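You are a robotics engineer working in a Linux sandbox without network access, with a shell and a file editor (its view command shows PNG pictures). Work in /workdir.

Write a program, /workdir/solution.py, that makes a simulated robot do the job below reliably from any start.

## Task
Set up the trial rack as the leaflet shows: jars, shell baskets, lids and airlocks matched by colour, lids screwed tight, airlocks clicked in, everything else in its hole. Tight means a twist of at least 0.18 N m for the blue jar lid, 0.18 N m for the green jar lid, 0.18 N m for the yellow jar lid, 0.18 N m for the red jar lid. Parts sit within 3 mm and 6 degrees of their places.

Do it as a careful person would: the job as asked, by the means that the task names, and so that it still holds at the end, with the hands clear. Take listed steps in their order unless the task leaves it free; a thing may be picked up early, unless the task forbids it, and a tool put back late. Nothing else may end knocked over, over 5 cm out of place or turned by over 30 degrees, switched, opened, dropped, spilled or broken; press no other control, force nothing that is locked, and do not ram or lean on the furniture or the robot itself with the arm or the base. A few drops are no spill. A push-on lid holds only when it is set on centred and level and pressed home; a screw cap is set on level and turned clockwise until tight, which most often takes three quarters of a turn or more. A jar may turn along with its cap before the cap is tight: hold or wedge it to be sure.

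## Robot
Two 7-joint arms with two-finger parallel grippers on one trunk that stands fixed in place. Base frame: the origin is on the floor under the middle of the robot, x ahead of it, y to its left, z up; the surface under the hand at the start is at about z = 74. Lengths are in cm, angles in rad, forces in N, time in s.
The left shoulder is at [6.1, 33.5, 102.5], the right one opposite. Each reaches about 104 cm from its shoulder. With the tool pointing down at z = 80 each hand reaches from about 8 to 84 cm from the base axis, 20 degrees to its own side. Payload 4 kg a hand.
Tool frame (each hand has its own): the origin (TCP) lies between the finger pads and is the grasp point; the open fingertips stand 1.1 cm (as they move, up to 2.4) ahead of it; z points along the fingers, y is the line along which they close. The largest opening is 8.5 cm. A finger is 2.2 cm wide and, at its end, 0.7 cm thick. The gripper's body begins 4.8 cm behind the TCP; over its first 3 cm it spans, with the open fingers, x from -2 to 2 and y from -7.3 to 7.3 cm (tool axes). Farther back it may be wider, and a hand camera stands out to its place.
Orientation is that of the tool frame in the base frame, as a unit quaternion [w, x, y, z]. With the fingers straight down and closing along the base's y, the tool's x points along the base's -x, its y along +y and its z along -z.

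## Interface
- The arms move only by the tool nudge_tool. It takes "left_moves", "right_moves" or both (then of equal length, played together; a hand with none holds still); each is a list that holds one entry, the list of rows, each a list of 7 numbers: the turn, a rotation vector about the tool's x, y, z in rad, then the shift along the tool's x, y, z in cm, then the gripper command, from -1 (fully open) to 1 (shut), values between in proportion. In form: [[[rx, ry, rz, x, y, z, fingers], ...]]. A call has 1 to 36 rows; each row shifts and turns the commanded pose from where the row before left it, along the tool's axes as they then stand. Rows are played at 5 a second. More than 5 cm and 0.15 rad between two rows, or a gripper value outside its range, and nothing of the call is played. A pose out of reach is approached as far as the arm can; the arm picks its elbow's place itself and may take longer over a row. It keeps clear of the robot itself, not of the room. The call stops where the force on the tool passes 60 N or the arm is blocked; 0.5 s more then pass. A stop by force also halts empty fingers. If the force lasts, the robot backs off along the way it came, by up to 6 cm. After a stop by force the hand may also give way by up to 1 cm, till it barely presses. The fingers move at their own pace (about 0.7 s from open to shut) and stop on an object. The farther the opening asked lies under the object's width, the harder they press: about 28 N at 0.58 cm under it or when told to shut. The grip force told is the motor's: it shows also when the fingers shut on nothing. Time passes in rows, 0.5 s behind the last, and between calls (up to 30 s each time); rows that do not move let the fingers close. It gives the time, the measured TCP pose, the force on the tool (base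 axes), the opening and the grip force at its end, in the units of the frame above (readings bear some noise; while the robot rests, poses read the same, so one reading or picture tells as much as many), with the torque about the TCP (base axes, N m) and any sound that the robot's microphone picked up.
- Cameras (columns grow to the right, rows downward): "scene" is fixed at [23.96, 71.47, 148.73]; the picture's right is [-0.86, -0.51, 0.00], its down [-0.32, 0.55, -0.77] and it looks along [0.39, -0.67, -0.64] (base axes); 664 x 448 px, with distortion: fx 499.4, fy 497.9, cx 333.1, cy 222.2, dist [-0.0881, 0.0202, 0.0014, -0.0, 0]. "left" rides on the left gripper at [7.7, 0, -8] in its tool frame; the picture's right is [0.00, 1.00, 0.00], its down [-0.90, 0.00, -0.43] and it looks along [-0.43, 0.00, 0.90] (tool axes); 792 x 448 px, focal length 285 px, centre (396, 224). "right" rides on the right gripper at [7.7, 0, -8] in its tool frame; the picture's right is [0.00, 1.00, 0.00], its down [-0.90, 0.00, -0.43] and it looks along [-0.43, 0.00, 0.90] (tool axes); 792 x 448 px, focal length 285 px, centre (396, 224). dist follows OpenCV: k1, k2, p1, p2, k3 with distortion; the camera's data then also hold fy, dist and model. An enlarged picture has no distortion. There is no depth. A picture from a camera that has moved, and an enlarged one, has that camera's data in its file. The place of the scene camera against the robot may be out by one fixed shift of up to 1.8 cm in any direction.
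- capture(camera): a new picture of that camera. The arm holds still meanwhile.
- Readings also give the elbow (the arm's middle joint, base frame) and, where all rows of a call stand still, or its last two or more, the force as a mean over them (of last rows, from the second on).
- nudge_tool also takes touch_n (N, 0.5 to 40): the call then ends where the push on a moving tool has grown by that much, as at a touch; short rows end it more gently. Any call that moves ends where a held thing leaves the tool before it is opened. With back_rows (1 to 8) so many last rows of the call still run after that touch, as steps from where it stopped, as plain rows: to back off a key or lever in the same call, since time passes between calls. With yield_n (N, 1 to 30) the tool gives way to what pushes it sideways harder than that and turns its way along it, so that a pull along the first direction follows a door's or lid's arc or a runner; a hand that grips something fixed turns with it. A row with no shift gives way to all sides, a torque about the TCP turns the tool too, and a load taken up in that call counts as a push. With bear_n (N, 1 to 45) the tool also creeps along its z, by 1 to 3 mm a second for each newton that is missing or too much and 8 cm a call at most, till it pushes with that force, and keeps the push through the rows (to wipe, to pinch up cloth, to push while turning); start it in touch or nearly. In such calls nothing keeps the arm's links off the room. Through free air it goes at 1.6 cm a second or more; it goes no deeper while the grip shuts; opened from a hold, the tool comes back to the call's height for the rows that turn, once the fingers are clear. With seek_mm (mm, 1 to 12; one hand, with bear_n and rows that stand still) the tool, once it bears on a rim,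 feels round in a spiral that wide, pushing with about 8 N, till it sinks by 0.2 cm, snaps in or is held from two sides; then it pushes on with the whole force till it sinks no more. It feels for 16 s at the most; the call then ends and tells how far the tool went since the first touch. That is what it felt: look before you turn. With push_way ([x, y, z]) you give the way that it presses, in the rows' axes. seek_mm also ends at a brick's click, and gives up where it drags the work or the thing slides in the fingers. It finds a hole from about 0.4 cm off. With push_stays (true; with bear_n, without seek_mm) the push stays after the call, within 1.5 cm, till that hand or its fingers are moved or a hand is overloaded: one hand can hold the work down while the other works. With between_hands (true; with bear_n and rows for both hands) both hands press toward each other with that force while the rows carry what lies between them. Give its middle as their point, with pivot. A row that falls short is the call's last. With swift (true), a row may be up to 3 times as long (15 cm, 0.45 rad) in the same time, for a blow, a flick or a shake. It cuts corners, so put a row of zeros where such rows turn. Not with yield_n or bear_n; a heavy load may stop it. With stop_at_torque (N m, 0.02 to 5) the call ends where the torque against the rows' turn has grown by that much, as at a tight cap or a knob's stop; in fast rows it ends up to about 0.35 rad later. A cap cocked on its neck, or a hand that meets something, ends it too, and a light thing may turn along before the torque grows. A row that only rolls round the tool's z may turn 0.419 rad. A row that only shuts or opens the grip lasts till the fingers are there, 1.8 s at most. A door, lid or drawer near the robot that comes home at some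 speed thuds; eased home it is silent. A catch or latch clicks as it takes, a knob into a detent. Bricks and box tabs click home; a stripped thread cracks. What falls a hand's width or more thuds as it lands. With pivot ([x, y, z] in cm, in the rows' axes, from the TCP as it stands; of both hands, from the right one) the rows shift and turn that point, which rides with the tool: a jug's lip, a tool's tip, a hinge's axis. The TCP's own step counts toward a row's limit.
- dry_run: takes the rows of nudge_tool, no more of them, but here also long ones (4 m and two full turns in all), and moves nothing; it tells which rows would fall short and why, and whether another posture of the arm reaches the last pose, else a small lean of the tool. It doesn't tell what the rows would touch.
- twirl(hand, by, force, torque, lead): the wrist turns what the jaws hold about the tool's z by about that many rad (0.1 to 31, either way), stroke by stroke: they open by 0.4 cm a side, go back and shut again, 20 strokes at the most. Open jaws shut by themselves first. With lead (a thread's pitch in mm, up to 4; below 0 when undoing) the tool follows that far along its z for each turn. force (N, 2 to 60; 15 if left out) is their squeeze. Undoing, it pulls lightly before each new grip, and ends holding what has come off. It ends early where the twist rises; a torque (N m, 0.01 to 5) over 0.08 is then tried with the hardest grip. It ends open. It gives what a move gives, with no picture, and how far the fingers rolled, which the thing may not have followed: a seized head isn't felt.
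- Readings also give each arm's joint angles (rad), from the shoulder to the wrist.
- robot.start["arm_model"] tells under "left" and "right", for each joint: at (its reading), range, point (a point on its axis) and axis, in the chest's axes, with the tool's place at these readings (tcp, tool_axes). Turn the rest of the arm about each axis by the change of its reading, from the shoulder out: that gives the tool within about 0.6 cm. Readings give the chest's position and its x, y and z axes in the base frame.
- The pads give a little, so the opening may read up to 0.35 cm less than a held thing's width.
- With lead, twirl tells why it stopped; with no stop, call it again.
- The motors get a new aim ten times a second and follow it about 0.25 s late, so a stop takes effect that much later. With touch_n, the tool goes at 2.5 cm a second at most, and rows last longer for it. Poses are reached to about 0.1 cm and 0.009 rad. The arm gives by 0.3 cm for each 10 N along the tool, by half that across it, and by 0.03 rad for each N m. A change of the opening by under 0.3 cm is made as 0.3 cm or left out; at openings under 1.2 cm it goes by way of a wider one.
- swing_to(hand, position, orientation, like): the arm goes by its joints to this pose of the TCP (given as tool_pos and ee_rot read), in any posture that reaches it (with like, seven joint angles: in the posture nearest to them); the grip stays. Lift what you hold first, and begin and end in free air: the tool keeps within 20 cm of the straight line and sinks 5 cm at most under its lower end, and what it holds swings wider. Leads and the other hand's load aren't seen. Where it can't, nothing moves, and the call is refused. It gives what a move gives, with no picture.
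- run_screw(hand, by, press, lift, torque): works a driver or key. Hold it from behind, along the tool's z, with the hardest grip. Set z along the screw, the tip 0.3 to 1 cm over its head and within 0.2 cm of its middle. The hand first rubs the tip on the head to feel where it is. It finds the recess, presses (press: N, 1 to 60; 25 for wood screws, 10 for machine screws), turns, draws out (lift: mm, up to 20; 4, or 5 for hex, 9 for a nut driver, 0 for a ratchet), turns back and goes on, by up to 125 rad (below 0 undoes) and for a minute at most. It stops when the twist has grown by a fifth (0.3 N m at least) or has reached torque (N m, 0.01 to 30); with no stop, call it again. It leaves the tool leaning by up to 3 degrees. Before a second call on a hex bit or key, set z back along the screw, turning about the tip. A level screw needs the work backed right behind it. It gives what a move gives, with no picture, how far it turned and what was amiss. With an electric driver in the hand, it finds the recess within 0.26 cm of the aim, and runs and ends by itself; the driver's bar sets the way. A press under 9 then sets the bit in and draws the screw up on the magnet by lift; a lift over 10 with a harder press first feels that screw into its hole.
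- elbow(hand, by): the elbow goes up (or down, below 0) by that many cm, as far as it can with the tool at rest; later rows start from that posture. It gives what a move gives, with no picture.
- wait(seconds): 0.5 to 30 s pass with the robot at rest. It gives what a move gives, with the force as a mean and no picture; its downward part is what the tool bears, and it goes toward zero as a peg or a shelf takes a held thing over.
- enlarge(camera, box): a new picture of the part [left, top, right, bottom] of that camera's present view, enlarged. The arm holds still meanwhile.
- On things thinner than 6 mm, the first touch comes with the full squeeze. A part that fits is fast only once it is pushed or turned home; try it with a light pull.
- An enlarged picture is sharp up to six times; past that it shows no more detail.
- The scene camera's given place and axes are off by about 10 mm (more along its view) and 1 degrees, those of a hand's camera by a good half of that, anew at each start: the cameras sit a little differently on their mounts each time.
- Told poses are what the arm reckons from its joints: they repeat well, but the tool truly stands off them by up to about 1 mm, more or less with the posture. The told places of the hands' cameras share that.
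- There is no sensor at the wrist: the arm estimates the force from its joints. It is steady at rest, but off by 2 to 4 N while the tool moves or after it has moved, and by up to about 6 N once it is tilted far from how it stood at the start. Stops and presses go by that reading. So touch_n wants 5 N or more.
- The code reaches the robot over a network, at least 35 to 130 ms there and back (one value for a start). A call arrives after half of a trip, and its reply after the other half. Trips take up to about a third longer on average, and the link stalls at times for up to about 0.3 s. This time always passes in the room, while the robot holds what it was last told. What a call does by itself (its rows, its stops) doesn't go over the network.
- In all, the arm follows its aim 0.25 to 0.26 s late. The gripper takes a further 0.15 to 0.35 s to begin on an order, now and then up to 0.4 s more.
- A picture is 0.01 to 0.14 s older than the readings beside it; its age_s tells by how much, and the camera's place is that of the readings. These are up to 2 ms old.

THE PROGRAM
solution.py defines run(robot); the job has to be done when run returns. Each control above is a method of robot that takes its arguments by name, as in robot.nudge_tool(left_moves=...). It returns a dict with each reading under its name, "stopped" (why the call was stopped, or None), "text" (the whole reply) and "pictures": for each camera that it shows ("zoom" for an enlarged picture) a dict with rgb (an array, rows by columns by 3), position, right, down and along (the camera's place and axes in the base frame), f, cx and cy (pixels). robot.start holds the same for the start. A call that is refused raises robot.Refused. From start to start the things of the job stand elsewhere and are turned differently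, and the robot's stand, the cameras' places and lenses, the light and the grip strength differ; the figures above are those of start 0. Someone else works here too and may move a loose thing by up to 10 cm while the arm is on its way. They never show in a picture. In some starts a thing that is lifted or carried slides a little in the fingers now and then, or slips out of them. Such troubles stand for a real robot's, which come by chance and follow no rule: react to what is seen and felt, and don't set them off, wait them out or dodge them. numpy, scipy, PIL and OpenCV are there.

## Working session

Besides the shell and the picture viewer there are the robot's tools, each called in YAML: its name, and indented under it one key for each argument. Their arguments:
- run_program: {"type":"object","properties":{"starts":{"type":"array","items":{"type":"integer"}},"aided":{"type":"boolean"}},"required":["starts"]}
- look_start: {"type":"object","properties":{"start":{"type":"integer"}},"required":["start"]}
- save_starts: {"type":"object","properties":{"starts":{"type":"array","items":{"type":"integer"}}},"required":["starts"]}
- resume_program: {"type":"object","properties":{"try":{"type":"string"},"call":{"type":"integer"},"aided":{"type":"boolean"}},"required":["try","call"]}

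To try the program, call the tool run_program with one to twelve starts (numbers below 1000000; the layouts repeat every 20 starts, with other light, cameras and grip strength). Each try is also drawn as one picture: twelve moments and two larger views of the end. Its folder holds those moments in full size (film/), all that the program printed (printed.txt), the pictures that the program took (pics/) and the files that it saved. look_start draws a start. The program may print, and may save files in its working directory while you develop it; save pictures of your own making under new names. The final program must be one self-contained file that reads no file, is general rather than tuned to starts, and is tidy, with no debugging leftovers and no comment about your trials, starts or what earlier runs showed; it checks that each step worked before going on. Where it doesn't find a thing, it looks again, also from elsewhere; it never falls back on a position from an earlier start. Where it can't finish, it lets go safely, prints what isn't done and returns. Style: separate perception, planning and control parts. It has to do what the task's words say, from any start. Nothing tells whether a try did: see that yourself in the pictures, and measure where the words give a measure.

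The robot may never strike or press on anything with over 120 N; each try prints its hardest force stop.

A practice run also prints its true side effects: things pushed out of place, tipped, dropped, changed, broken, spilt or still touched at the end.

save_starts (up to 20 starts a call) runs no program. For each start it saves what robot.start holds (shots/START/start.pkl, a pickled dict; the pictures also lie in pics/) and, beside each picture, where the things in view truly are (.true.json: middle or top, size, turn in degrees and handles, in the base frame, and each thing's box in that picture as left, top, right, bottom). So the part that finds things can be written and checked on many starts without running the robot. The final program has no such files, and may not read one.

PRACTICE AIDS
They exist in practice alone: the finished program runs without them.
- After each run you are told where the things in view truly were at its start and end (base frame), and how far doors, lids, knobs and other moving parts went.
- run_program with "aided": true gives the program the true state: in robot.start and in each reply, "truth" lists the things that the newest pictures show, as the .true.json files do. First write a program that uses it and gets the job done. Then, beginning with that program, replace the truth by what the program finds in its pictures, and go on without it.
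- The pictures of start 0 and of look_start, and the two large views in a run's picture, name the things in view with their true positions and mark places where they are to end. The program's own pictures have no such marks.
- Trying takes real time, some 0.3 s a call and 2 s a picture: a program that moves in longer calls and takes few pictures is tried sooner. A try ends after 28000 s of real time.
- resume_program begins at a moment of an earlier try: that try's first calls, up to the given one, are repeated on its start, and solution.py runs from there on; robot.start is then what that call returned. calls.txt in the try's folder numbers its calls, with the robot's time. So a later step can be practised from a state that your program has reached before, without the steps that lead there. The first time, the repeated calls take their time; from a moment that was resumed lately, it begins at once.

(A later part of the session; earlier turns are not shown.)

```bash
cd /workdir; sed -n 1,420p src/30_perception.py
```

```text
# ======================================================================================================
# Perception
# ======================================================================================================

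def label_pixels(rgb, balance):
    """Sorts the pixels by their colour; balance holds the camera's gains for red, green and blue."""
    red, green, blue = cv2.split(cv2.GaussianBlur(rgb, (0, 0), 0.6) * balance + 4)
    warm, cool = np.log(red / green), np.log(blue / green)
    light = np.maximum(np.maximum(red, green), blue)
    tests = (
        (BLACK, (light < 20) | ((light < 48) & (np.hypot(warm - 0.05, cool + 0.08) < 0.27))),
        (BLUE, (cool - warm > 0.15) & (cool > 0.08)),
        (GREEN, warm < -0.1 - 0.25 * np.maximum(cool + 0.35, 0)),
        (PINK, (warm > 0.3) & (cool > 0.02)),
        (RED, (warm > 0.95) & (cool > -0.62)),
        (ROSY, (warm + 0.7 * cool > 0.44) & (cool > -0.5)),
        (ORANGE, (warm > 0.76) & (cool < -0.6)),
        (YELLOW, (warm < 0.4) & (cool < -0.45 - 1.3 * np.maximum(warm, 0.1))),
        (AMBER, cool < -0.2 - 1.6 * np.maximum(warm, 0.4)),
        (WHITE, (warm < 0.2) & (cool > -0.36) & (blue > 138)),
        (PALE, (warm < 0.2) & (cool > -0.36)),
    )
    return np.select([test for _, test in tests], [label for label, _ in tests], WOOD).astype(np.uint8)


def wood_balance(pictures):
    """Gains that give the wood, which fills most of these pictures, its usual colour."""
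    pixels = np.concatenate([rgb[:250:3, ::3].reshape(-1, 3) for rgb in pictures])
    return (np.array([140, 96, 57]) / np.median(pixels, axis=0)).astype(np.float32)


def likelihood_table():
    """How much a pixel's label speaks for (above zero) or against a face of each paint."""
    table = np.full((ANY + 1, HIDDEN + 1), -0.4, np.float32)
    table[:, WOOD] = -1
    for label in range(BLUE, HIDDEN):
        table[label, label] = 1
    for paint, label, value in ((RED, ROSY, 0.8), (PINK, ROSY, 0.6), (RED, ORANGE, 0.2), (ORANGE, RED, 0.3),
                                (BLUE, BLACK, 0.2), (GREEN, BLACK, 0), (RED, BLACK, 0), (YELLOW, AMBER, 0.5), (AMBER, YELLOW, 0.3), (AMBER, WOOD, -0.25), (ORANGE, WOOD, -0.5),
                                (PALE, WOOD, -0.5), (PALE, WHITE, 1), (WHITE, PALE, 0), (BLACK, PALE, 0.2)):
        table[paint, label] = value
    for paint, wood, pale in ((CREAM, 0.02, 0.1), (MESH, -0.15, 0.4), (GLASS, -0.15, 0.25), (PLAIN, 0.3, 0.3)):
        table[paint] = -0.5 if paint == PLAIN else -0.05
        table[paint, WOOD], table[paint, [PALE, WHITE]] = wood, pale
    table[CREAM, WHITE] = 0.3
    table[NOT_WHITE] = 0
    table[NOT_WHITE, [PALE, WHITE]] = -0.4, -1
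    table[ANY] = table[:, HIDDEN] = 0
    return table


LIKELIHOOD = likelihood_table()


class View:
    """One picture of a hand's camera; hulls are sets of points around the robot's own parts, which hide the scene."""

    def __init__(self, hand, picture, balance, mount, hulls):
        self.hand = hand
        axes = np.array([picture["right"], picture["down"], picture["along"]]).T
        self.told = pose(picture["position"], Rotation.from_matrix(axes).as_matrix())
        self.camera, self.tool = self.told @ mount, self.told @ inverse(Gripper.CAMERA)
        self.focal, self.centre = picture["f"], np.array([picture["cx"], picture["cy"]]) - 0.5
        self.rgb, self.hulls = np.ascontiguousarray(picture["rgb"], np.uint8), hulls
        self.all_labels = label_pixels(self.rgb.astype(np.float32), balance)
        self.all_labels[[0, -1]] = self.all_labels[:, [0, -1]] = HIDDEN
        self.set_mount(mount)

    def set_mount(self, mount):
        """Takes over how the camera truly sits against its told place, and blanks out the robot."""
        self.camera, self.labels = self.told @ mount, self.all_labels.copy()
        for hull in self.hulls:
            self.blank(hull, 5)

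    def blank(self, points, margin, only=None):
        """Hides the pixels within the outline of some points, or just those with certain labels."""
        local = (points - self.eye) @ self.camera[:3, :3]
        if local[:, 2].max() < 2:
            return
        outline = cv2.convexHull(self.pixels(np.maximum(local, [-np.inf, -np.inf, 0.4])).round().astype(np.int32))
        mask = cv2.polylines(cv2.fillConvexPoly(np.zeros_like(self.labels), outline, 1), [outline], True, 1, 2 * margin) > 0
        self.labels[mask if only is None else mask & np.isin(self.labels, only)] = HIDDEN

    def blank_wide_patches(self, labels, area):
        """Hides the patches of these labels that are larger than this area, if they lie at the rack's height."""
        count, patches = cv2.connectedComponents(np.isin(self.all_labels, labels).astype(np.uint8))
        rows, columns = np.nonzero(patches)
        rays = np.c_[(np.c_[columns, rows] - self.centre) / self.focal, np.ones(len(rows))]
        depths = (self.eye[2] - Rack.TOP) / np.maximum(-rays @ self.camera[2, :3], 0.3)
        areas = np.bincount(patches[rows, columns], (depths / self.focal) ** 2 / np.linalg.norm(rays, axis=1), count)
        self.labels[(areas > area)[patches]] = HIDDEN

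    def variant(self, labels=None, frame=np.eye(4)):
        """A copy with other labels, or carried along by a frame."""
        other = copy.copy(self)
        other.labels = (self.labels if labels is None else labels).copy()
        other.camera, other.tool = frame @ self.camera, frame @ self.tool
        return other

    @property
    def eye(self):
        return self.camera[:3, 3]

    def project(self, points):
        return self.pixels((points - self.eye) @ self.camera[:3, :3])

    def pixels(self, local):
        return local[..., :2] * (self.focal / np.maximum(local[..., 2:], 0.01)) + self.centre

    def index(self, pixels):
        return tuple(np.clip(pixels[..., 1 - k] + 0.5, 0, size - 1).astype(np.intp) for k, size in enumerate(self.labels.shape))

    def label_at(self, pixels):
        return self.labels[self.index(pixels)]

    def shows(self, points):
        return self.label_at(self.project(points)) != HIDDEN


@dataclass(eq=False)
class Thing:
    """Something with a model, a label for its OWN paint, and a pose once it is found."""
    name: str
    model: object
    own: int = ANY
    kind: Kind = None
    colour: str = None
    pose: np.ndarray = None

    def paints(self, paints):
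        return np.where(paints == OWN, self.own, paints)

    @property
    def middle(self):
        return apply(self.pose, [self.model.middle])[0]

    def at(self, place):
        return replace(self, pose=place)


def colour_scores(thing, poses, views):
    """How well the pictures' colours bear out each of a stack of poses: an area, summed over the views."""
    model, total = thing.model, np.zeros(len(poses))
    table, patches = LIKELIHOOD[thing.paints(model.patch_paints)], model.patches.astype(np.float32)
    for view in views:
        local = (inverse(view.camera) @ poses).astype(np.float32)
        pixels = view.pixels(patches @ np.swapaxes(local[:, :3, :3], 1, 2) + local[:, None, :3, 3])
        shown = np.maximum(unit(inverse(local)[:, :3, 3] - model.middle) @ model.patch_normals.T, 0)
        total += np.sum(shown * table[np.arange(len(patches)), view.label_at(pixels)], 1)
    return total


@dataclass
class Evidence:
    """What edges tell about a twist of a thing: normal equations, and how many of the edges fit."""
    matrix: np.ndarray
    vector: np.ndarray
    fitting: float = 0
    expected: float = 0

    def __add__(self, other):
        return Evidence(*(a + b for a, b in zip(vars(self).values(), vars(other).values())))

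    def blurred(self, spread):
        """The same, allowing for an unknown twist of this size that is common to all of the edges."""
        damping = np.linalg.inv(np.eye(6) + self.matrix * np.square(spread))
        return Evidence(damping @ self.matrix, damping @ self.vector, self.fitting, self.expected)

    @property
    def support(self):
        return self.fitting / (self.expected + 4)


def in_sight(points, eye, blockers):
    seen, ways = np.ones(len(points), bool), unit(points - eye)
    for other in blockers:
        near = seen & (np.linalg.norm(np.cross(other.middle - eye, ways), axis=1) < other.model.radius)
        if near.any():
            back = inverse(other.pose)
            seen[near] = ~other.model.hides(apply(back, points[near]), apply(back, [eye])[0], 0.12)
    return seen


def visible_edges(thing, view, blockers, glass=False):
    edges = thing.model.edges(apply(inverse(thing.pose), [view.eye])[0])
    rot = thing.pose[:3, :3]
    edges = Edges(apply(thing.pose, edges.points), edges.along @ rot.T, edges.inward @ rot.T, thing.paints(edges.paints))
    edges = edges.only(view.shows(edges.points) & (glass | (edges.paints != GLASS)))
    return edges.only(in_sight(edges.points, view.eye, blockers))


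def colour_share(thing, views, blockers):
    """How much of what the views should show of a thing's own colour they do show."""
    shape, matches = thing.model, [np.ones(2)]
    for view in views:
        eye = apply(inverse(thing.pose), [view.eye])[0]
        facing = (shape.patch_paints == OWN) & (np.sum(unit(shape.patch_normals) * unit(eye - shape.patches), 1) > 0.2)
        points = apply(thing.pose, shape.patches[facing & ~shape.hides(shape.patches, eye, -0.09)])
        labels = view.label_at(view.project(points))[in_sight(points, view.eye, blockers)]
        matches.append(LIKELIHOOD[thing.own, labels[labels != HIDDEN]] >= 0)
    return np.concatenate(matches).mean()


def picture_normals(edges, view):
    """The ways across the edges in a picture, away from their painted side."""
    along, inward = (view.project(edges.points + 0.01 * unit(way)) - view.project(edges.points) for way in (edges.along, edges.inward))
    normals = unit(along[:, ::-1] * [1, -1])
    return normals * np.where(np.sum(normals * inward, 1) > 0, -1, 1)[:, None]


def outline_scorer(thing, views, blockers):
    """A function that tells how well the steps in the pictures bear out each of a stack of poses near the thing's own."""
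    outlines = [(view, visible_edges(thing, view, blockers)) for view in views]

    def scores(poses):
        total = np.zeros(len(poses))
        for view, edges in outlines:
            at, across = view.project(apply(poses @ inverse(thing.pose), edges.points)), 2 * picture_normals(edges, view)
            inner, outer = view.index(at - across), view.index(at + across)
            step = np.linalg.norm(view.rgb[inner].astype(np.float32) - view.rgb[outer], axis=-1)
            match = [LIKELIHOOD[edges.paints, view.labels[side]].clip(-0.5, 0.5) for side in (inner, outer)]
            merit = (np.sqrt(step / 12) * (0.3 + match[0] - match[1])).clip(0, 1)
            hidden = (view.labels[inner] == HIDDEN) | (view.labels[outer] == HIDDEN)
            total += (np.where(hidden, 0.3, merit).sum(1) + 4) / (len(edges.points) + 8)
        return total
    return scores


def trace_edges(edges, view, reach):
    """Looks across each edge for the step that the picture shows there.

    Gives the edges' normals in the picture, the offsets along them in pixels (nan: none found), and which edges
    could not be found even at their true place, since they lie against the same colour or against something hidden.
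    """
    at, normals = view.project(edges.points), picture_normals(edges, view)
    steps = np.arange(-reach - 3, reach + 3.1, 0.5)
    grid = (at[:, None] + steps[:, None] * normals[:, None]).astype(np.float32)
    side = (0.7 * normals[:, None, ::-1] * [1, -1]).astype(np.float32)
    colours = sum(cv2.remap(view.rgb, grid + k * side, None, cv2.INTER_CUBIC).astype(np.float32) for k in (-1, 0, 1)) / 3
    slope = np.linalg.norm(ndimage.gaussian_filter1d(colours, 1.2, axis=1, order=1), axis=2)
    exact = np.linalg.norm(ndimage.gaussian_filter1d(colours.clip(1) ** 2.2, 1.2, axis=1, order=1), axis=2)
    labels = view.label_at(grid)
    match = LIKELIHOOD[edges.paints[:, None], labels].clip(-0.5, 0.5)
    drop = ndimage.correlate1d(match, np.r_[np.ones(5), np.zeros(1), -np.ones(5)] / 5, axis=1)
    clear = ndimage.maximum_filter1d(labels, 9, axis=1) != HIDDEN
    peak = (exact >= np.roll(exact, 1, 1)) & (exact > np.roll(exact, -1, 1)) & (np.abs(steps) <= reach)
    merit = np.sqrt(slope) * (0.3 + drop) * (peak & clear & (slope > 1.5)) * np.exp(-(steps / reach) ** 2)
    rows, best = np.arange(len(at)), merit.argmax(1)
    before, top, after = (exact[rows, np.clip(best + k, 0, len(steps) - 1)] for k in (-1, 0, 1))
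    offsets = steps[best] + 0.25 * (after - before) / np.maximum(2 * top - before - after, 1e-6)
    offsets[merit[rows, best] < 0.1] = np.nan
    return normals, offsets, np.minimum(merit[rows, best], 1.5) / 1.5, clear[:, len(steps) // 2]


def edge_evidence(thing, view, blockers, reach):
    edges = visible_edges(thing, view, blockers)
    if len(edges.points) == 0:
        return Evidence(np.zeros((6, 6)), np.zeros(6))
    normals, offsets, trust, clear = trace_edges(edges, view, reach)
    found = np.isfinite(offsets)
    local = (edges.points[found] - view.eye) @ view.camera[:3, :3]
    pull = np.c_[normals[found], -np.sum(normals[found] * local[:, :2], 1) / local[:, 2]] * view.focal / local[:, 2:]
    pull = pull @ view.camera[:3, :3].T
    jacobian = np.c_[pull, np.cross(edges.points[found] - thing.middle, pull)]
    weights = trust[found] / (1 + (offsets[found] / (0.25 * reach)) ** 2) / 0.6 ** 2
    fitting = np.abs(offsets) < 1.3
    return Evidence(jacobian.T * weights @ jacobian, jacobian.T * weights @ offsets[found],
                    fitting.sum(), (fitting | clear).sum())


def spread(shift, tilt, lift=None, yaw=None):
    return np.array([shift, shift, shift if lift is None else lift, tilt, tilt, tilt if yaw is None else yaw])


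POSTURE_ERROR = spread(0.04, 0.0015)       # by which the camera stands off its reckoned place, anew in each posture


def fit_edges(thing, views, blockers, doubt, reaches=(5, 3, 2, 2)):
    """The pose that lays a thing's edges on those of the pictures, within the doubt of its present pose."""
    place, weight = thing.pose, np.diag(1 / doubt ** 2) if doubt.ndim == 1 else np.linalg.inv(doubt)
    for reach in reaches:
        total = Evidence(weight, weight @ twist_between(place, thing.pose, thing.model.middle))
        for view in views:
            total += edge_evidence(thing.at(place), view, blockers, reach).blurred(POSTURE_ERROR)
        place = moved(place, np.linalg.solve(total.matrix, total.vector), thing.model.middle)
    return place, total


def climb(scorer, poses, about, scatter, rounds, rng, settle=None, count=120):
    """Improves a stack of poses by trying ever closer neighbours of the best ones; gives the best and its score."""
    for k in range(rounds + 1):
        poses = settle(poses) if settle else poses
        scores = scorer(poses)
        order = np.argsort(-scores)[:8]
        best = poses[order]
        twists = rng.normal(size=(count, 6)) * scatter * 0.7 ** k * rng.uniform(0.2, 1, (count, 1))
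        poses = np.concatenate([best, moved(best[rng.integers(len(best), size=count)], twists, about)])
    return best[0], scores[order[0]]


def climb_colours(thing, poses, views, *manner):
    return climb(lambda tries: colour_scores(thing, tries, views), poses, thing.model.middle, *manner)


def find_rack(rack, views, rng):
    """Searches the whole table for the rack's row of labels."""
    grid = np.array(list(itertools.product(np.arange(35, 86, 1.2), np.arange(-36, 37, 2.0), np.arange(-0.6, 0.61, 0.1))))
    poses = pose(np.c_[grid[:, :2], np.full(len(grid), Rack.TOP)], turn(grid[:, 2:] * Z))
    scores = np.concatenate([colour_scores(rack, part, views) for part in np.array_split(poses, 20)])
    place, score = climb_colours(rack, poses[np.argsort(-scores)[:8]], views, spread(0.8, 0, 0, 0.05), 5, rng)
    return place if score > 14 else None


def sight_rack(rack, view, rng, roughly):
    """The rack's pose as one view alone shows it, and the evidence for it."""
    if roughly:
        rack = rack.at(climb_colours(rack, rack.pose[None], [view], spread(1.0, 0, 0.5, 0.02), 6, rng)[0])
    doubt, reaches = (spread(0.6, 0.015), (6, 4, 3, 2, 2)) if roughly else (spread(0.2, 0.005), (3, 2, 2))
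    place, _ = fit_edges(rack, [view], [], doubt, reaches)
    return place, edge_evidence(rack.at(place), view, [], 2).blurred(POSTURE_ERROR)


def anchored(view, rack, blockers):
    """The view, set right by the rack's edges in it; this takes out most of the error of the arm's posture."""
    place, evidence = fit_edges(rack, [view], [other for other in blockers if other.kind], spread(0.15, 0.002), (6, 4, 3, 2))
    return view.variant(frame=rack.pose @ inverse(place)) if evidence.support > 0.6 else view


def calibrate(rack, views, rng):
    """Fits the rack's pose, and the way that each camera sits on its mount, to the rack's edges in many views."""
    mounts = {hand: np.eye(4) for hand in HANDS}
    weight = 1 / np.r_[spread(30, 0.001, 0.06, 1), spread(0.6, 0.012), spread(0.6, 0.012)] ** 2
    for roughly in (True, True, False):
        sightings = []
        for view in views:
            place, evidence = sight_rack(rack, view, rng, roughly)
            if evidence.support > 0.65 and evidence.fitting > (120 if roughly else 40):
                sightings.append((view, inverse(view.camera) @ place, evidence))
        for _ in range(3):
            level = pose([0, 0, Rack.TOP], turn(rotvec_of(rack.pose[:3, :3]) * Z))
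            wanted = [twist_between(rack.pose, level, 0 * X) * [0, 0, 1, 1, 1, 0]]
            wanted += [twist_between(mounts[hand], np.eye(4), 0 * X) for hand in HANDS]
            matrix, vector = np.diag(weight), weight * np.concatenate(wanted)
            for view, seen, evidence in sightings:
                camera, rot, first = view.told @ mounts[view.hand], view.told[:3, :3], 6 + 6 * HANDS.index(view.hand)
                link = np.eye(6, 18)
                link[:, first:first + 6] = -np.block([[rot, np.cross(rot.T, rack.middle - camera[:3, 3]).T], [0 * rot, rot]])
                matrix += link.T @ evidence.matrix @ link
                vector += link.T @ evidence.matrix @ twist_between(rack.pose, camera @ seen, 0 * X)
            twists = np.linalg.solve(matrix, vector).reshape(3, 6)
            rack = rack.at(moved(rack.pose, twists[0], 0 * X))
            mounts = {hand: moved(mounts[hand], twist, 0 * X) for hand, twist in zip(HANDS, twists[1:])}
        for view in views:
            view.set_mount(mounts[view.hand])
    return rack.pose, mounts, min(sum(view.hand == hand for view, _, _ in sightings) for hand in HANDS)


def find_leaflet(leaflet, rack, views, rng):
    """The leaflet stands somewhere behind the rack."""
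    count = 2000
    feet = apply(rack.pose, rng.uniform([8, -45, 0], [40, 45, 0], (count, 3))) + (Rack.TABLE - Rack.TOP) * Z
    poses = pose(feet, turn(rng.uniform(-0.9, 0.9, (count, 1)) * Z) @ turn(Leaflet.LEAN * Y))
    best = np.argsort(-colour_scores(leaflet, poses, views[::2]))[:30]
    place, score = climb_colours(leaflet, poses[best], views, spread(3, 0, 0, 0.12), 8, rng)
    return fit_edges(leaflet.at(place), views, [], spread(1.0, 0.02, 0.1), (8, 6, 4, 3))[0] if score > 300 else None


class Finder:
    """Looks for loose parts in a set of views, after blanking out what is accounted for."""

    def __init__(self, views, scene, rng):
        self.views, self.rack, self.leaflet, self.rng = views, scene.rack, scene.leaflet, rng
        self.unexplained, self.known = {view: view.variant() for view in views}, list(scene.fixtures)
        corners = np.array(list(itertools.product((-4.4, 2.7), (-2.9, 2.9), (0,))))
        for view in self.unexplained.values():
            view.blank_wide_patches([YELLOW], 150)
            view.blank_wide_patches([WHITE], 45)
            for colour, pocket in Rack.POCKETS.items():
                view.blank(apply(self.rack.pose, pocket + corners), 2, only=[COLOUR_LABEL[colour], ROSY, ORANGE, AMBER, WHITE])
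        for thing in scene.located():
            self._account_for(thing)

    def _account_for(self, thing):
        shape = thing.model
        coloured = shape.vertices[[k + step for k, paint in enumerate(shape.paints) if paint == OWN for step in (0, 1)]]
        for view in self.unexplained.values():
            view.blank(apply(thing.pose, coloured.reshape(-1, 3)), 2, only=np.flatnonzero(LIKELIHOOD[thing.own] > 0))
            view.blank(apply(thing.pose, shape.skin), 1, only=[PALE, WHITE])
        self.known.append(thing)

    def _views_at(self, point):
        return [self.unexplained[view] for view in nearest_views(self.views, point)]

    def _votes(self, label, pixels):
        """For each point of a grid, how much the views agree that it shows this colour."""
        hits = misses = 0
        for view, at in zip(self.unexplained.values(), pixels):
            patches = cv2.morphologyEx((LIKELIHOOD[label] > 0.4)[view.labels].astype(np.uint8), cv2.MORPH_OPEN, np.ones((2, 2)))
            seen = view.variant(np.where(cv2.dilate(patches, np.ones((9, 9))), label, view.labels)).label_at(at)
            hits, misses = hits + (seen == label), misses + (seen == WOOD)
        return ndimage.gaussian_filter(np.where(hits >= min(2, len(self.views)), hits / (hits + 1.5 * misses + 1), 0), 0.7)

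    def _guesses(self, thing, spot):
        """The best poses about a spot, standing and otherwise, each with its score."""
        views, shape = self._views_at(spot), thing.model
        anchor = shape.patches[shape.patch_paints == OWN].mean(0)
        for upright, count in ((True, 200), (False, 900)):
            tilts = np.zeros(count) if upright else self.rng.choice([0.9, 1.45, 1.57, 1.57, 1.57, np.pi], count)
            rots = turn(self.rng.uniform(0, 2 * np.pi, (count, 1)) * Z) @ turn(tilts[:, None] * Y)
            poses = pose(spot + self.rng.normal(size=(count, 3)) - rots @ anchor, rots)
            place, score = climb_colours(thing, poses, views, spread(0.9, 0 if upright else 0.3, yaw=0.4), 4, self.rng,
                                 self._settled(thing), 60)
            yield score / max(len(views), 3), thing.at(place)

    def _settled(self, thing):
        """Keeps poses out of the table, and from floating far over what lies under them."""
        def settle(poses):
            lowest = (thing.model.skin @ poses[:, 2, :3].T).min(0) + poses[:, 2, 3]
            under = Rack.floor(apply(inverse(self.rack.pose), poses[:, :3, 3]) * [0.8, 0.9, 1]) + Rack.TOP
```

```bash
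cd /workdir; sed -n 420,640p src/30_perception.py; cat src/40_kinematics.py
```

```text
            under = Rack.floor(apply(inverse(self.rack.pose), poses[:, :3, 3]) * [0.8, 0.9, 1]) + Rack.TOP
            return shifted(poses, (np.clip(lowest, Rack.TABLE - 0.1, under + 2.0) - lowest)[:, None] * Z)
        return settle

    def _variants(self, thing):
        """Fitted poses that the colours alone can't tell from this one."""
        views = nearest_views(self.views, thing.middle)
        place, _ = climb_colours(thing, thing.pose[None], self._views_at(thing.middle), spread(0.3, 0.1), 4, self.rng,
                         self._settled(thing), 80)
        places = [place]
        if thing.kind.reversed_about:
            places.append(place @ pose(2 * thing.kind.reversed_about * Z, turn(np.pi * X)))
            places = [place for place in places if place[2, 2] > -0.45]
        for place in places:
            yield thing.at(fit_edges(thing.at(place), views, self.known, spread(0.5, 0.15))[0])

    def _judge(self, thing):
        """Support for a pose by edges and colours, and the pose itself, stood exactly on the floor if that fits as well."""
        views = nearest_views(self.views, thing.middle)
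        place, evidence = locate(thing, views, self.known)
        colours = colour_scores(thing, place[None], self._views_at(thing.middle))[0] / max(len(views), 3)
        merit = colours * evidence.support * outline_strength(thing.at(place), views, self.known) ** 2
        likely = np.interp(angle_between(place[:3, 2], Z), [0, 0.02, 0.35, 0.6, 1.1, 1.35, 1.9, np.pi], [1.15, 1, 1, 0.6, 0.6, 1, 1, 0.85])
        return merit * likely * (evidence.support > 0.68 and merit > 0.45), thing.at(place)

    def _identify(self, things, spot):
        guesses = sorted((guess for thing in things for guess in self._guesses(thing, spot)), key=lambda guess: -guess[0])
        verdicts = [self._judge(variant) for score, guess in guesses[:3] if score > max(0.8, 0.65 * guesses[0][0])
                    for variant in self._variants(guess)]
        merit, thing = max(verdicts, key=lambda verdict: verdict[0], default=(0, None))
        return thing if merit > 0 else None

    def confirm(self, thing):
        """The thing's fitted pose, if it is about where its pose says."""
        merit, thing = self._judge(thing)
        if merit > 0:
            self._account_for(thing)
            return thing.pose
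        return None

    def search(self, things, low, high):
        """Gives poses for those of the things that are found between two corners."""
        grid = np.stack(np.meshgrid(*(np.arange(a, b, 0.9) for a, b in zip(low, high)), indexing="ij"), -1)
        pixels = [view.project(grid.astype(np.float32)).astype(np.float32) for view in self.views]
        room = grid[..., 2] > Rack.TABLE
        if self.leaflet.pose is not None:
            room &= self.leaflet.model.distance(apply(inverse(self.leaflet.pose), grid)) > 1.8
        found = {}
        for label in sorted({thing.own for thing in things}):
            wanted, untried, misses = [thing for thing in things if thing.own == label], room.copy(), 0
            while wanted and misses < 5:
                votes = self._votes(label, pixels) * untried
                if votes.max() < 0.15:
                    break
                spot = grid[np.unravel_index(votes.argmax(), votes.shape)]
                untried &= np.linalg.norm(grid - spot, axis=-1) > 2.5
                thing = self._identify(wanted, spot)
                if thing:
                    found[thing.name] = thing.pose
                    wanted = [other for other in wanted if other.name != thing.name]
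                    self._account_for(thing)
                misses += not thing
        return found


def nearest_views(views, point, count=6):
    return sorted((view for view in views if view.shows(point)), key=lambda view: np.linalg.norm(view.eye - point))[:count]


def outline_strength(thing, views, blockers):
    """How strongly the pictures show all of a thing's edges, the faint ones of glass too."""
    strengths = [np.zeros(20)]
    for view in views:
        edges = visible_edges(thing, view, blockers, glass=True)
        if len(edges.points):
            _, offsets, trust, _ = trace_edges(edges, view, 2)
            strengths.append(np.where(np.abs(offsets) < 1.0, trust, 0))
    return np.concatenate(strengths).mean()


def locate(thing, views, blockers):
    """Fits a thing's edges; where it proves to stand on the board or the table, it is set exactly so."""
    place, evidence = fit_edges(thing, views, blockers, spread(0.4, 0.12), (3, 2))
    for floor in (Rack.BOARD, Rack.TABLE):
        if place[2, 2] > np.cos(0.2) and abs(place[2, 3] - floor) < 0.45:
            level = moved(place, np.r_[0, 0, 0, swing(place[:3, 2], Z)], 1.6 * thing.model.middle)
            level[2, 3] = floor
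            level, level_evidence = fit_edges(thing.at(level), views, blockers, spread(0.3, 0.0005, 0.04, 0.15), (3, 2, 2))
            if level_evidence.support > evidence.support - 0.07:
                return level, level_evidence
    return place, evidence


def fit_held(thing, tool, views, blockers, rng):
    """A held part's pose and the support for it. It may have slid or swivelled between the pads, and sit a little askew."""
    slip, play, back = np.array([1, 0, 1, 0, 0.25, 0]), np.array([0, 0.03, 0, thing.kind.askew, 0, thing.kind.askew]), inverse(tool)
    thing, views = thing.at(back @ thing.pose), [view.variant(frame=back) for view in views]
    blockers, pivot = [other.at(back @ other.pose) for other in blockers], inverse(thing.pose)[2, 3] * Z
    link = np.block([[np.eye(3), np.cross(np.eye(3), thing.middle - apply(thing.pose, [pivot])[0]).T], [np.zeros((3, 3)), np.eye(3)]])
    doubt = link * (0.12 * slip + 0.5 * play + spread(0.05, 0.004)) ** 2 @ link.T
    coloured, _ = climb_colours(thing, moved(thing.pose, rng.normal(size=(500, 6)) * 0.9 * slip, pivot), views, 0.4 * slip, 5, rng)
    fits = [fit_edges(thing, views, blockers, doubt, (6, 4, 3, 2))]
    for guess in (thing.pose, coloured):
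        tries = moved(guess, rng.normal(size=(4000, 6)) * (0.4 * slip + play) * rng.uniform(0.3, 1.2, (4000, 1)), pivot)
        outlined, _ = climb(outline_scorer(thing.at(guess), views, blockers), tries, pivot, 0.2 * slip + 1.5 * play, 4, rng, None, 500)
        fits.append(fit_edges(thing.at(outlined), views, blockers, doubt, (3, 2, 2)))

    def merit(place):
        seen, ends = [edge_evidence(thing.at(place), view, blockers, 2) for view in views], [0 * Z, thing.model.height * Z]
        return (outline_scorer(thing.at(place), views, blockers)(place[None])[0]
                + np.mean([np.log((each.fitting + 5) / (each.expected + 8)) for each in seen])
                - 0.16 * np.linalg.norm(apply(place, ends) - apply(thing.pose, ends), axis=1).max())

    place, evidence = max(fits, key=lambda fit: merit(fit[0]))
    return tool @ place, evidence.support


class Scene:
    """What is known of the things on the table. A part without a pose is not found yet, lost or in a hand."""

    def __init__(self, rng):
        self.rng = rng
        self.rack, self.leaflet, self.fixtures = Thing("rack", Rack()), Thing("leaflet", Leaflet()), []
        self.handled, self.fastened = set(), set()         # the latter: lids that are tight, airlocks that have clicked
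        self.parts = [Thing(f"{colour} {kind.name}", kind.shape, COLOUR_LABEL[colour], kind, colour)
                      for kind in (JAR, BASKET, LID, AIRLOCK) for colour in COLOURS]
        self.parts += [Thing(kind.name, kind.shape, own, kind)
                       for kind, own in ((FUNNEL, PINK), (BOTTLE, AMBER), (MARKER, WHITE), (CUP, ORANGE))]

    def set_rack(self, place):
        self.rack.pose = place
        self.fixtures = [Thing("fixture", shape, pose=place @ pose([*at, Rack.BOARD - Rack.TOP])) for at, shape in Rack.FIXTURES]

    def located(self):
        return [part for part in self.parts if part.pose is not None]

    def solids(self, but=None):
        return self.fixtures + [part for part in self.located() if but is None or part.name != but.name]

    def below(self, part):
        """The part that has to be in its place before this one, if any."""
        return next((other for other in self.parts if other.kind is STANDS_ON.get(part.kind) and other.colour == part.colour), None)

    def seat(self, part):
        """The pose in which a part belongs. Where it goes on another part, it follows that one's play in the pocket."""
        hole = Rack.POCKETS[part.colour] if part.colour else Rack.HOLES[part.kind]
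        seat, below = self.rack.pose @ pose(hole + part.kind.seat * Z), self.below(part)
        if below and self.is_seated(below):
            seat[:2, 3] = (seat[:2, 3] + 2 * below.middle[:2]) / 3
        return seat

    def height_over_seat(self, part):
        """For a part that stands upright in line with its seat; otherwise infinite."""
        if part.pose is None:
            return np.inf
        local = inverse(self.seat(part)) @ part.pose
        in_line = np.linalg.norm(apply(local, [part.model.middle])[0, :2]) < 0.3 and angle_between(local[:3, 2], Z) < 0.09
        return local[2, 3] if in_line else np.inf

    def is_seated(self, part):
        return -0.9 < self.height_over_seat(part) < 0.22

    def is_engaged(self, part):
        """Whether a part has gone into or onto what takes it, be it all the way or not."""
        return -0.9 < self.height_over_seat(part) < part.kind.entry - part.kind.seat - 0.15

    def is_done(self, part):
        return self.is_seated(part) and (part in self.fastened or part.kind not in (LID, AIRLOCK))

    def is_covered(self, part):
        return any(self.below(other) is part and self.is_engaged(other) for other in self.parts)

    def refit(self, part, views, doubt):
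        """Makes a part's pose fit fresh views; it loses its pose if they don't bear it out."""
        others = self.solids(part)
        place, evidence = fit_edges(part, views, others, doubt, (8, 5, 3, 2, 2))
        share = colour_share(part.at(place), views, others)
        part.pose = place if evidence.support > 0.6 and (share > 0.55 or evidence.fitting > 100) else None
        return part.pose is not None

    def revise(self, views, parts):
        """Holds the parts' poses against fresh views. Those that are not there lose their pose, and are returned."""
        lost = []
        for part in parts:
            seen_in, others = nearest_views(views, part.middle), self.solids(part)
            place, evidence = fit_edges(part, seen_in, others, spread(0.25, 0.01, 0.1, 0.03), (5, 3, 2))
            share = colour_share(part, seen_in, others)
            if (evidence.expected > 30 and evidence.support < 0.5 and share < 0.7) or (share < 0.3 and evidence.fitting < 50):
                lost.append(part)
            elif len(seen_in) > 2 and evidence.support > 0.75 and np.linalg.norm(part.at(place).middle - part.middle) > 0.3:
                part.pose = locate(part.at(place), seen_in, others)[0]
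        for part in lost:
            part.pose = None
        return lost

    def is_complete(self):
        return all(thing.pose is not None for thing in (self.leaflet, *self.parts))

    def update(self, views):
        """Checks what is known against views of the whole table, and searches them for the rest."""
        if self.leaflet.pose is None:
            self.leaflet.pose = find_leaflet(self.leaflet, self.rack, views, self.rng)
        self.revise(views, [part for part in self.located() if not self.is_covered(part)])
        missing = [part for part in self.parts if part.pose is None]
        if not missing:
            return
        finder, centre = Finder(views, self, self.rng), self.rack.pose[:3, 3]
        for part in missing:
            usual = [self.seat(part)] * (part in self.handled) + [self.rack.pose @ pose(Rack.MARKER_STAND)] * (part.kind is MARKER)
            part.pose = next((place for place in (finder.confirm(part.at(place)) for place in usual) if place is not None), None)
        found = finder.search([part for part in missing if part.pose is None], centre + [-30, -68, -4.3], centre + [28, 68, 8])
        for part in missing:
            part.pose = found.get(part.name, part.pose)
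            if part.kind is MARKER and part.pose is not None and part.pose[0, 0] < 0:
                part.pose = spun(part.pose, [np.pi])[0]

# ======================================================================================================
# Kinematics
# ======================================================================================================

class Kinematics:
    """One arm's joints, for stacks of postures at a time."""

    ELBOW_OUT = -0.6                                         # third joint of the preferred posture
    USABLE = np.array([[-2.7, 2.7], [-2.0, 2.0], [-2.7, 2.7], [0.2, 2.4], [-2.6, 2.6], [-1.95, 1.95], [-2.85, 2.85]])

    def __init__(self, hand, start):
        model = start["arm_model"][hand]
        chest = pose(start["chest position"], np.array(start["chest axes"]).T)
        self.side = SIDE[hand]
        self.at = np.array(model["at"])
        self.points = apply(chest, model["point"])
        self.axes = unit(np.array(model["axis"]) @ chest[:3, :3].T)
        self.tool = chest @ pose(model["tcp"], Rotation.from_matrix(np.array(model["tool_axes"]).T).as_matrix())
        self.shoulder = self.points[1]
        self.screws = np.zeros((7, 4, 4))
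        self.screws[:, :3, :3] = np.cross(np.eye(3), self.axes[:, None])
        self.screws[:, :3, 3] = np.cross(self.points, self.axes)

    def forward(self, joints):
        """Tool poses, and a point and the direction of each joint's axis."""
        angles = (joints - self.at)[..., None, None]
        frames = np.eye(4) + np.sin(angles) * self.screws + (1 - np.cos(angles)) * (self.screws @ self.screws)
        for k in range(1, 7):
            frames[:, k] = frames[:, k - 1] @ frames[:, k]
        rots = frames[..., :3, :3]
        return (frames[:, -1] @ self.tool, (rots @ self.points[..., None])[..., 0] + frames[..., :3, 3],
                (rots @ self.axes[..., None])[..., 0])

    def solve(self, goals):
        """Preferred postures for tool poses, and how far each keeps from the joints' usable ends (< 0: no)."""
        goals = goals.reshape(-1, 4, 4)
        joints = np.tile([0.0, 0.7, self.ELBOW_OUT, 1.1, 0.35, 1.4, 0.0], (len(goals), 1))
        offset = goals[:, :3, 3] - 31 * goals[:, :3, 2] - self.shoulder
        joints[:, 0] = -self.side * np.arctan2(offset[:, 1], offset[:, 0]) - 0.3
        tools, _, axes = self.forward(joints)
        wanted = (turn(swing(goals[:, :3, 2], tools[:, :3, 2])) @ goals[:, :3, :1])[..., 0]
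        joints[:, 6] = np.arctan2(np.sum(np.cross(tools[:, :3, 0], wanted) * axes[:, 6], 1),
                                  np.sum(tools[:, :3, 0] * wanted, 1))
        free = [0, 1, 3, 4, 5, 6]
        for _ in range(16):
            tools, points, axes = self.forward(joints)
            error = np.hstack([(goals[:, :3, 3] - tools[:, :3, 3]) / 30,
                               rotvec_of(goals[:, :3, :3] @ tools[:, :3, :3].transpose(0, 2, 1))])
            jac = np.concatenate([np.cross(axes, tools[:, None, :3, 3] - points) / 30, axes], 2)[:, free]
            step = np.linalg.solve(jac @ jac.transpose(0, 2, 1) + 1e-3 * np.eye(6), jac @ error[..., None])[..., 0]
            joints[:, free] += step / np.maximum(1, np.abs(step).max(1, keepdims=True) / 0.5)
            joints[:, 3] = np.maximum(joints[:, 3], 0.08)
        joints = wrap(joints)
        margin = np.minimum(joints - self.USABLE[:, 0], self.USABLE[:, 1] - joints).min(1)
        return joints, np.where(np.linalg.norm(error, axis=1) < 0.005, margin, -1.0)

    def follow(self, joints, path):
        """The postures that the arm takes along a path of tool poses, or None where it would leave its usable range."""
        postures = []
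        for goal in path:
            for _ in range(12):
                tools, points, axes = (part[0] for part in self.forward(joints[None]))
                error = np.r_[(goal[:3, 3] - tools[:3, 3]) / 30, rotvec_of(goal[:3, :3] @ tools[:3, :3].T)]
                if np.linalg.norm(error) < 0.002:
                    break
                jac = np.hstack([np.cross(axes, tools[:3, 3] - points) / 30, axes])
                step = jac @ np.linalg.solve(jac.T @ jac + 1e-5 * np.eye(6), error)
                joints = joints + step / max(1, np.abs(step).max() / 0.15)
            else:
                return None
            if np.any(joints < self.USABLE[:, 0] - 0.08) or np.any(joints > self.USABLE[:, 1] + 0.08):
                return None
            postures.append(joints)
        return np.array(postures)
```

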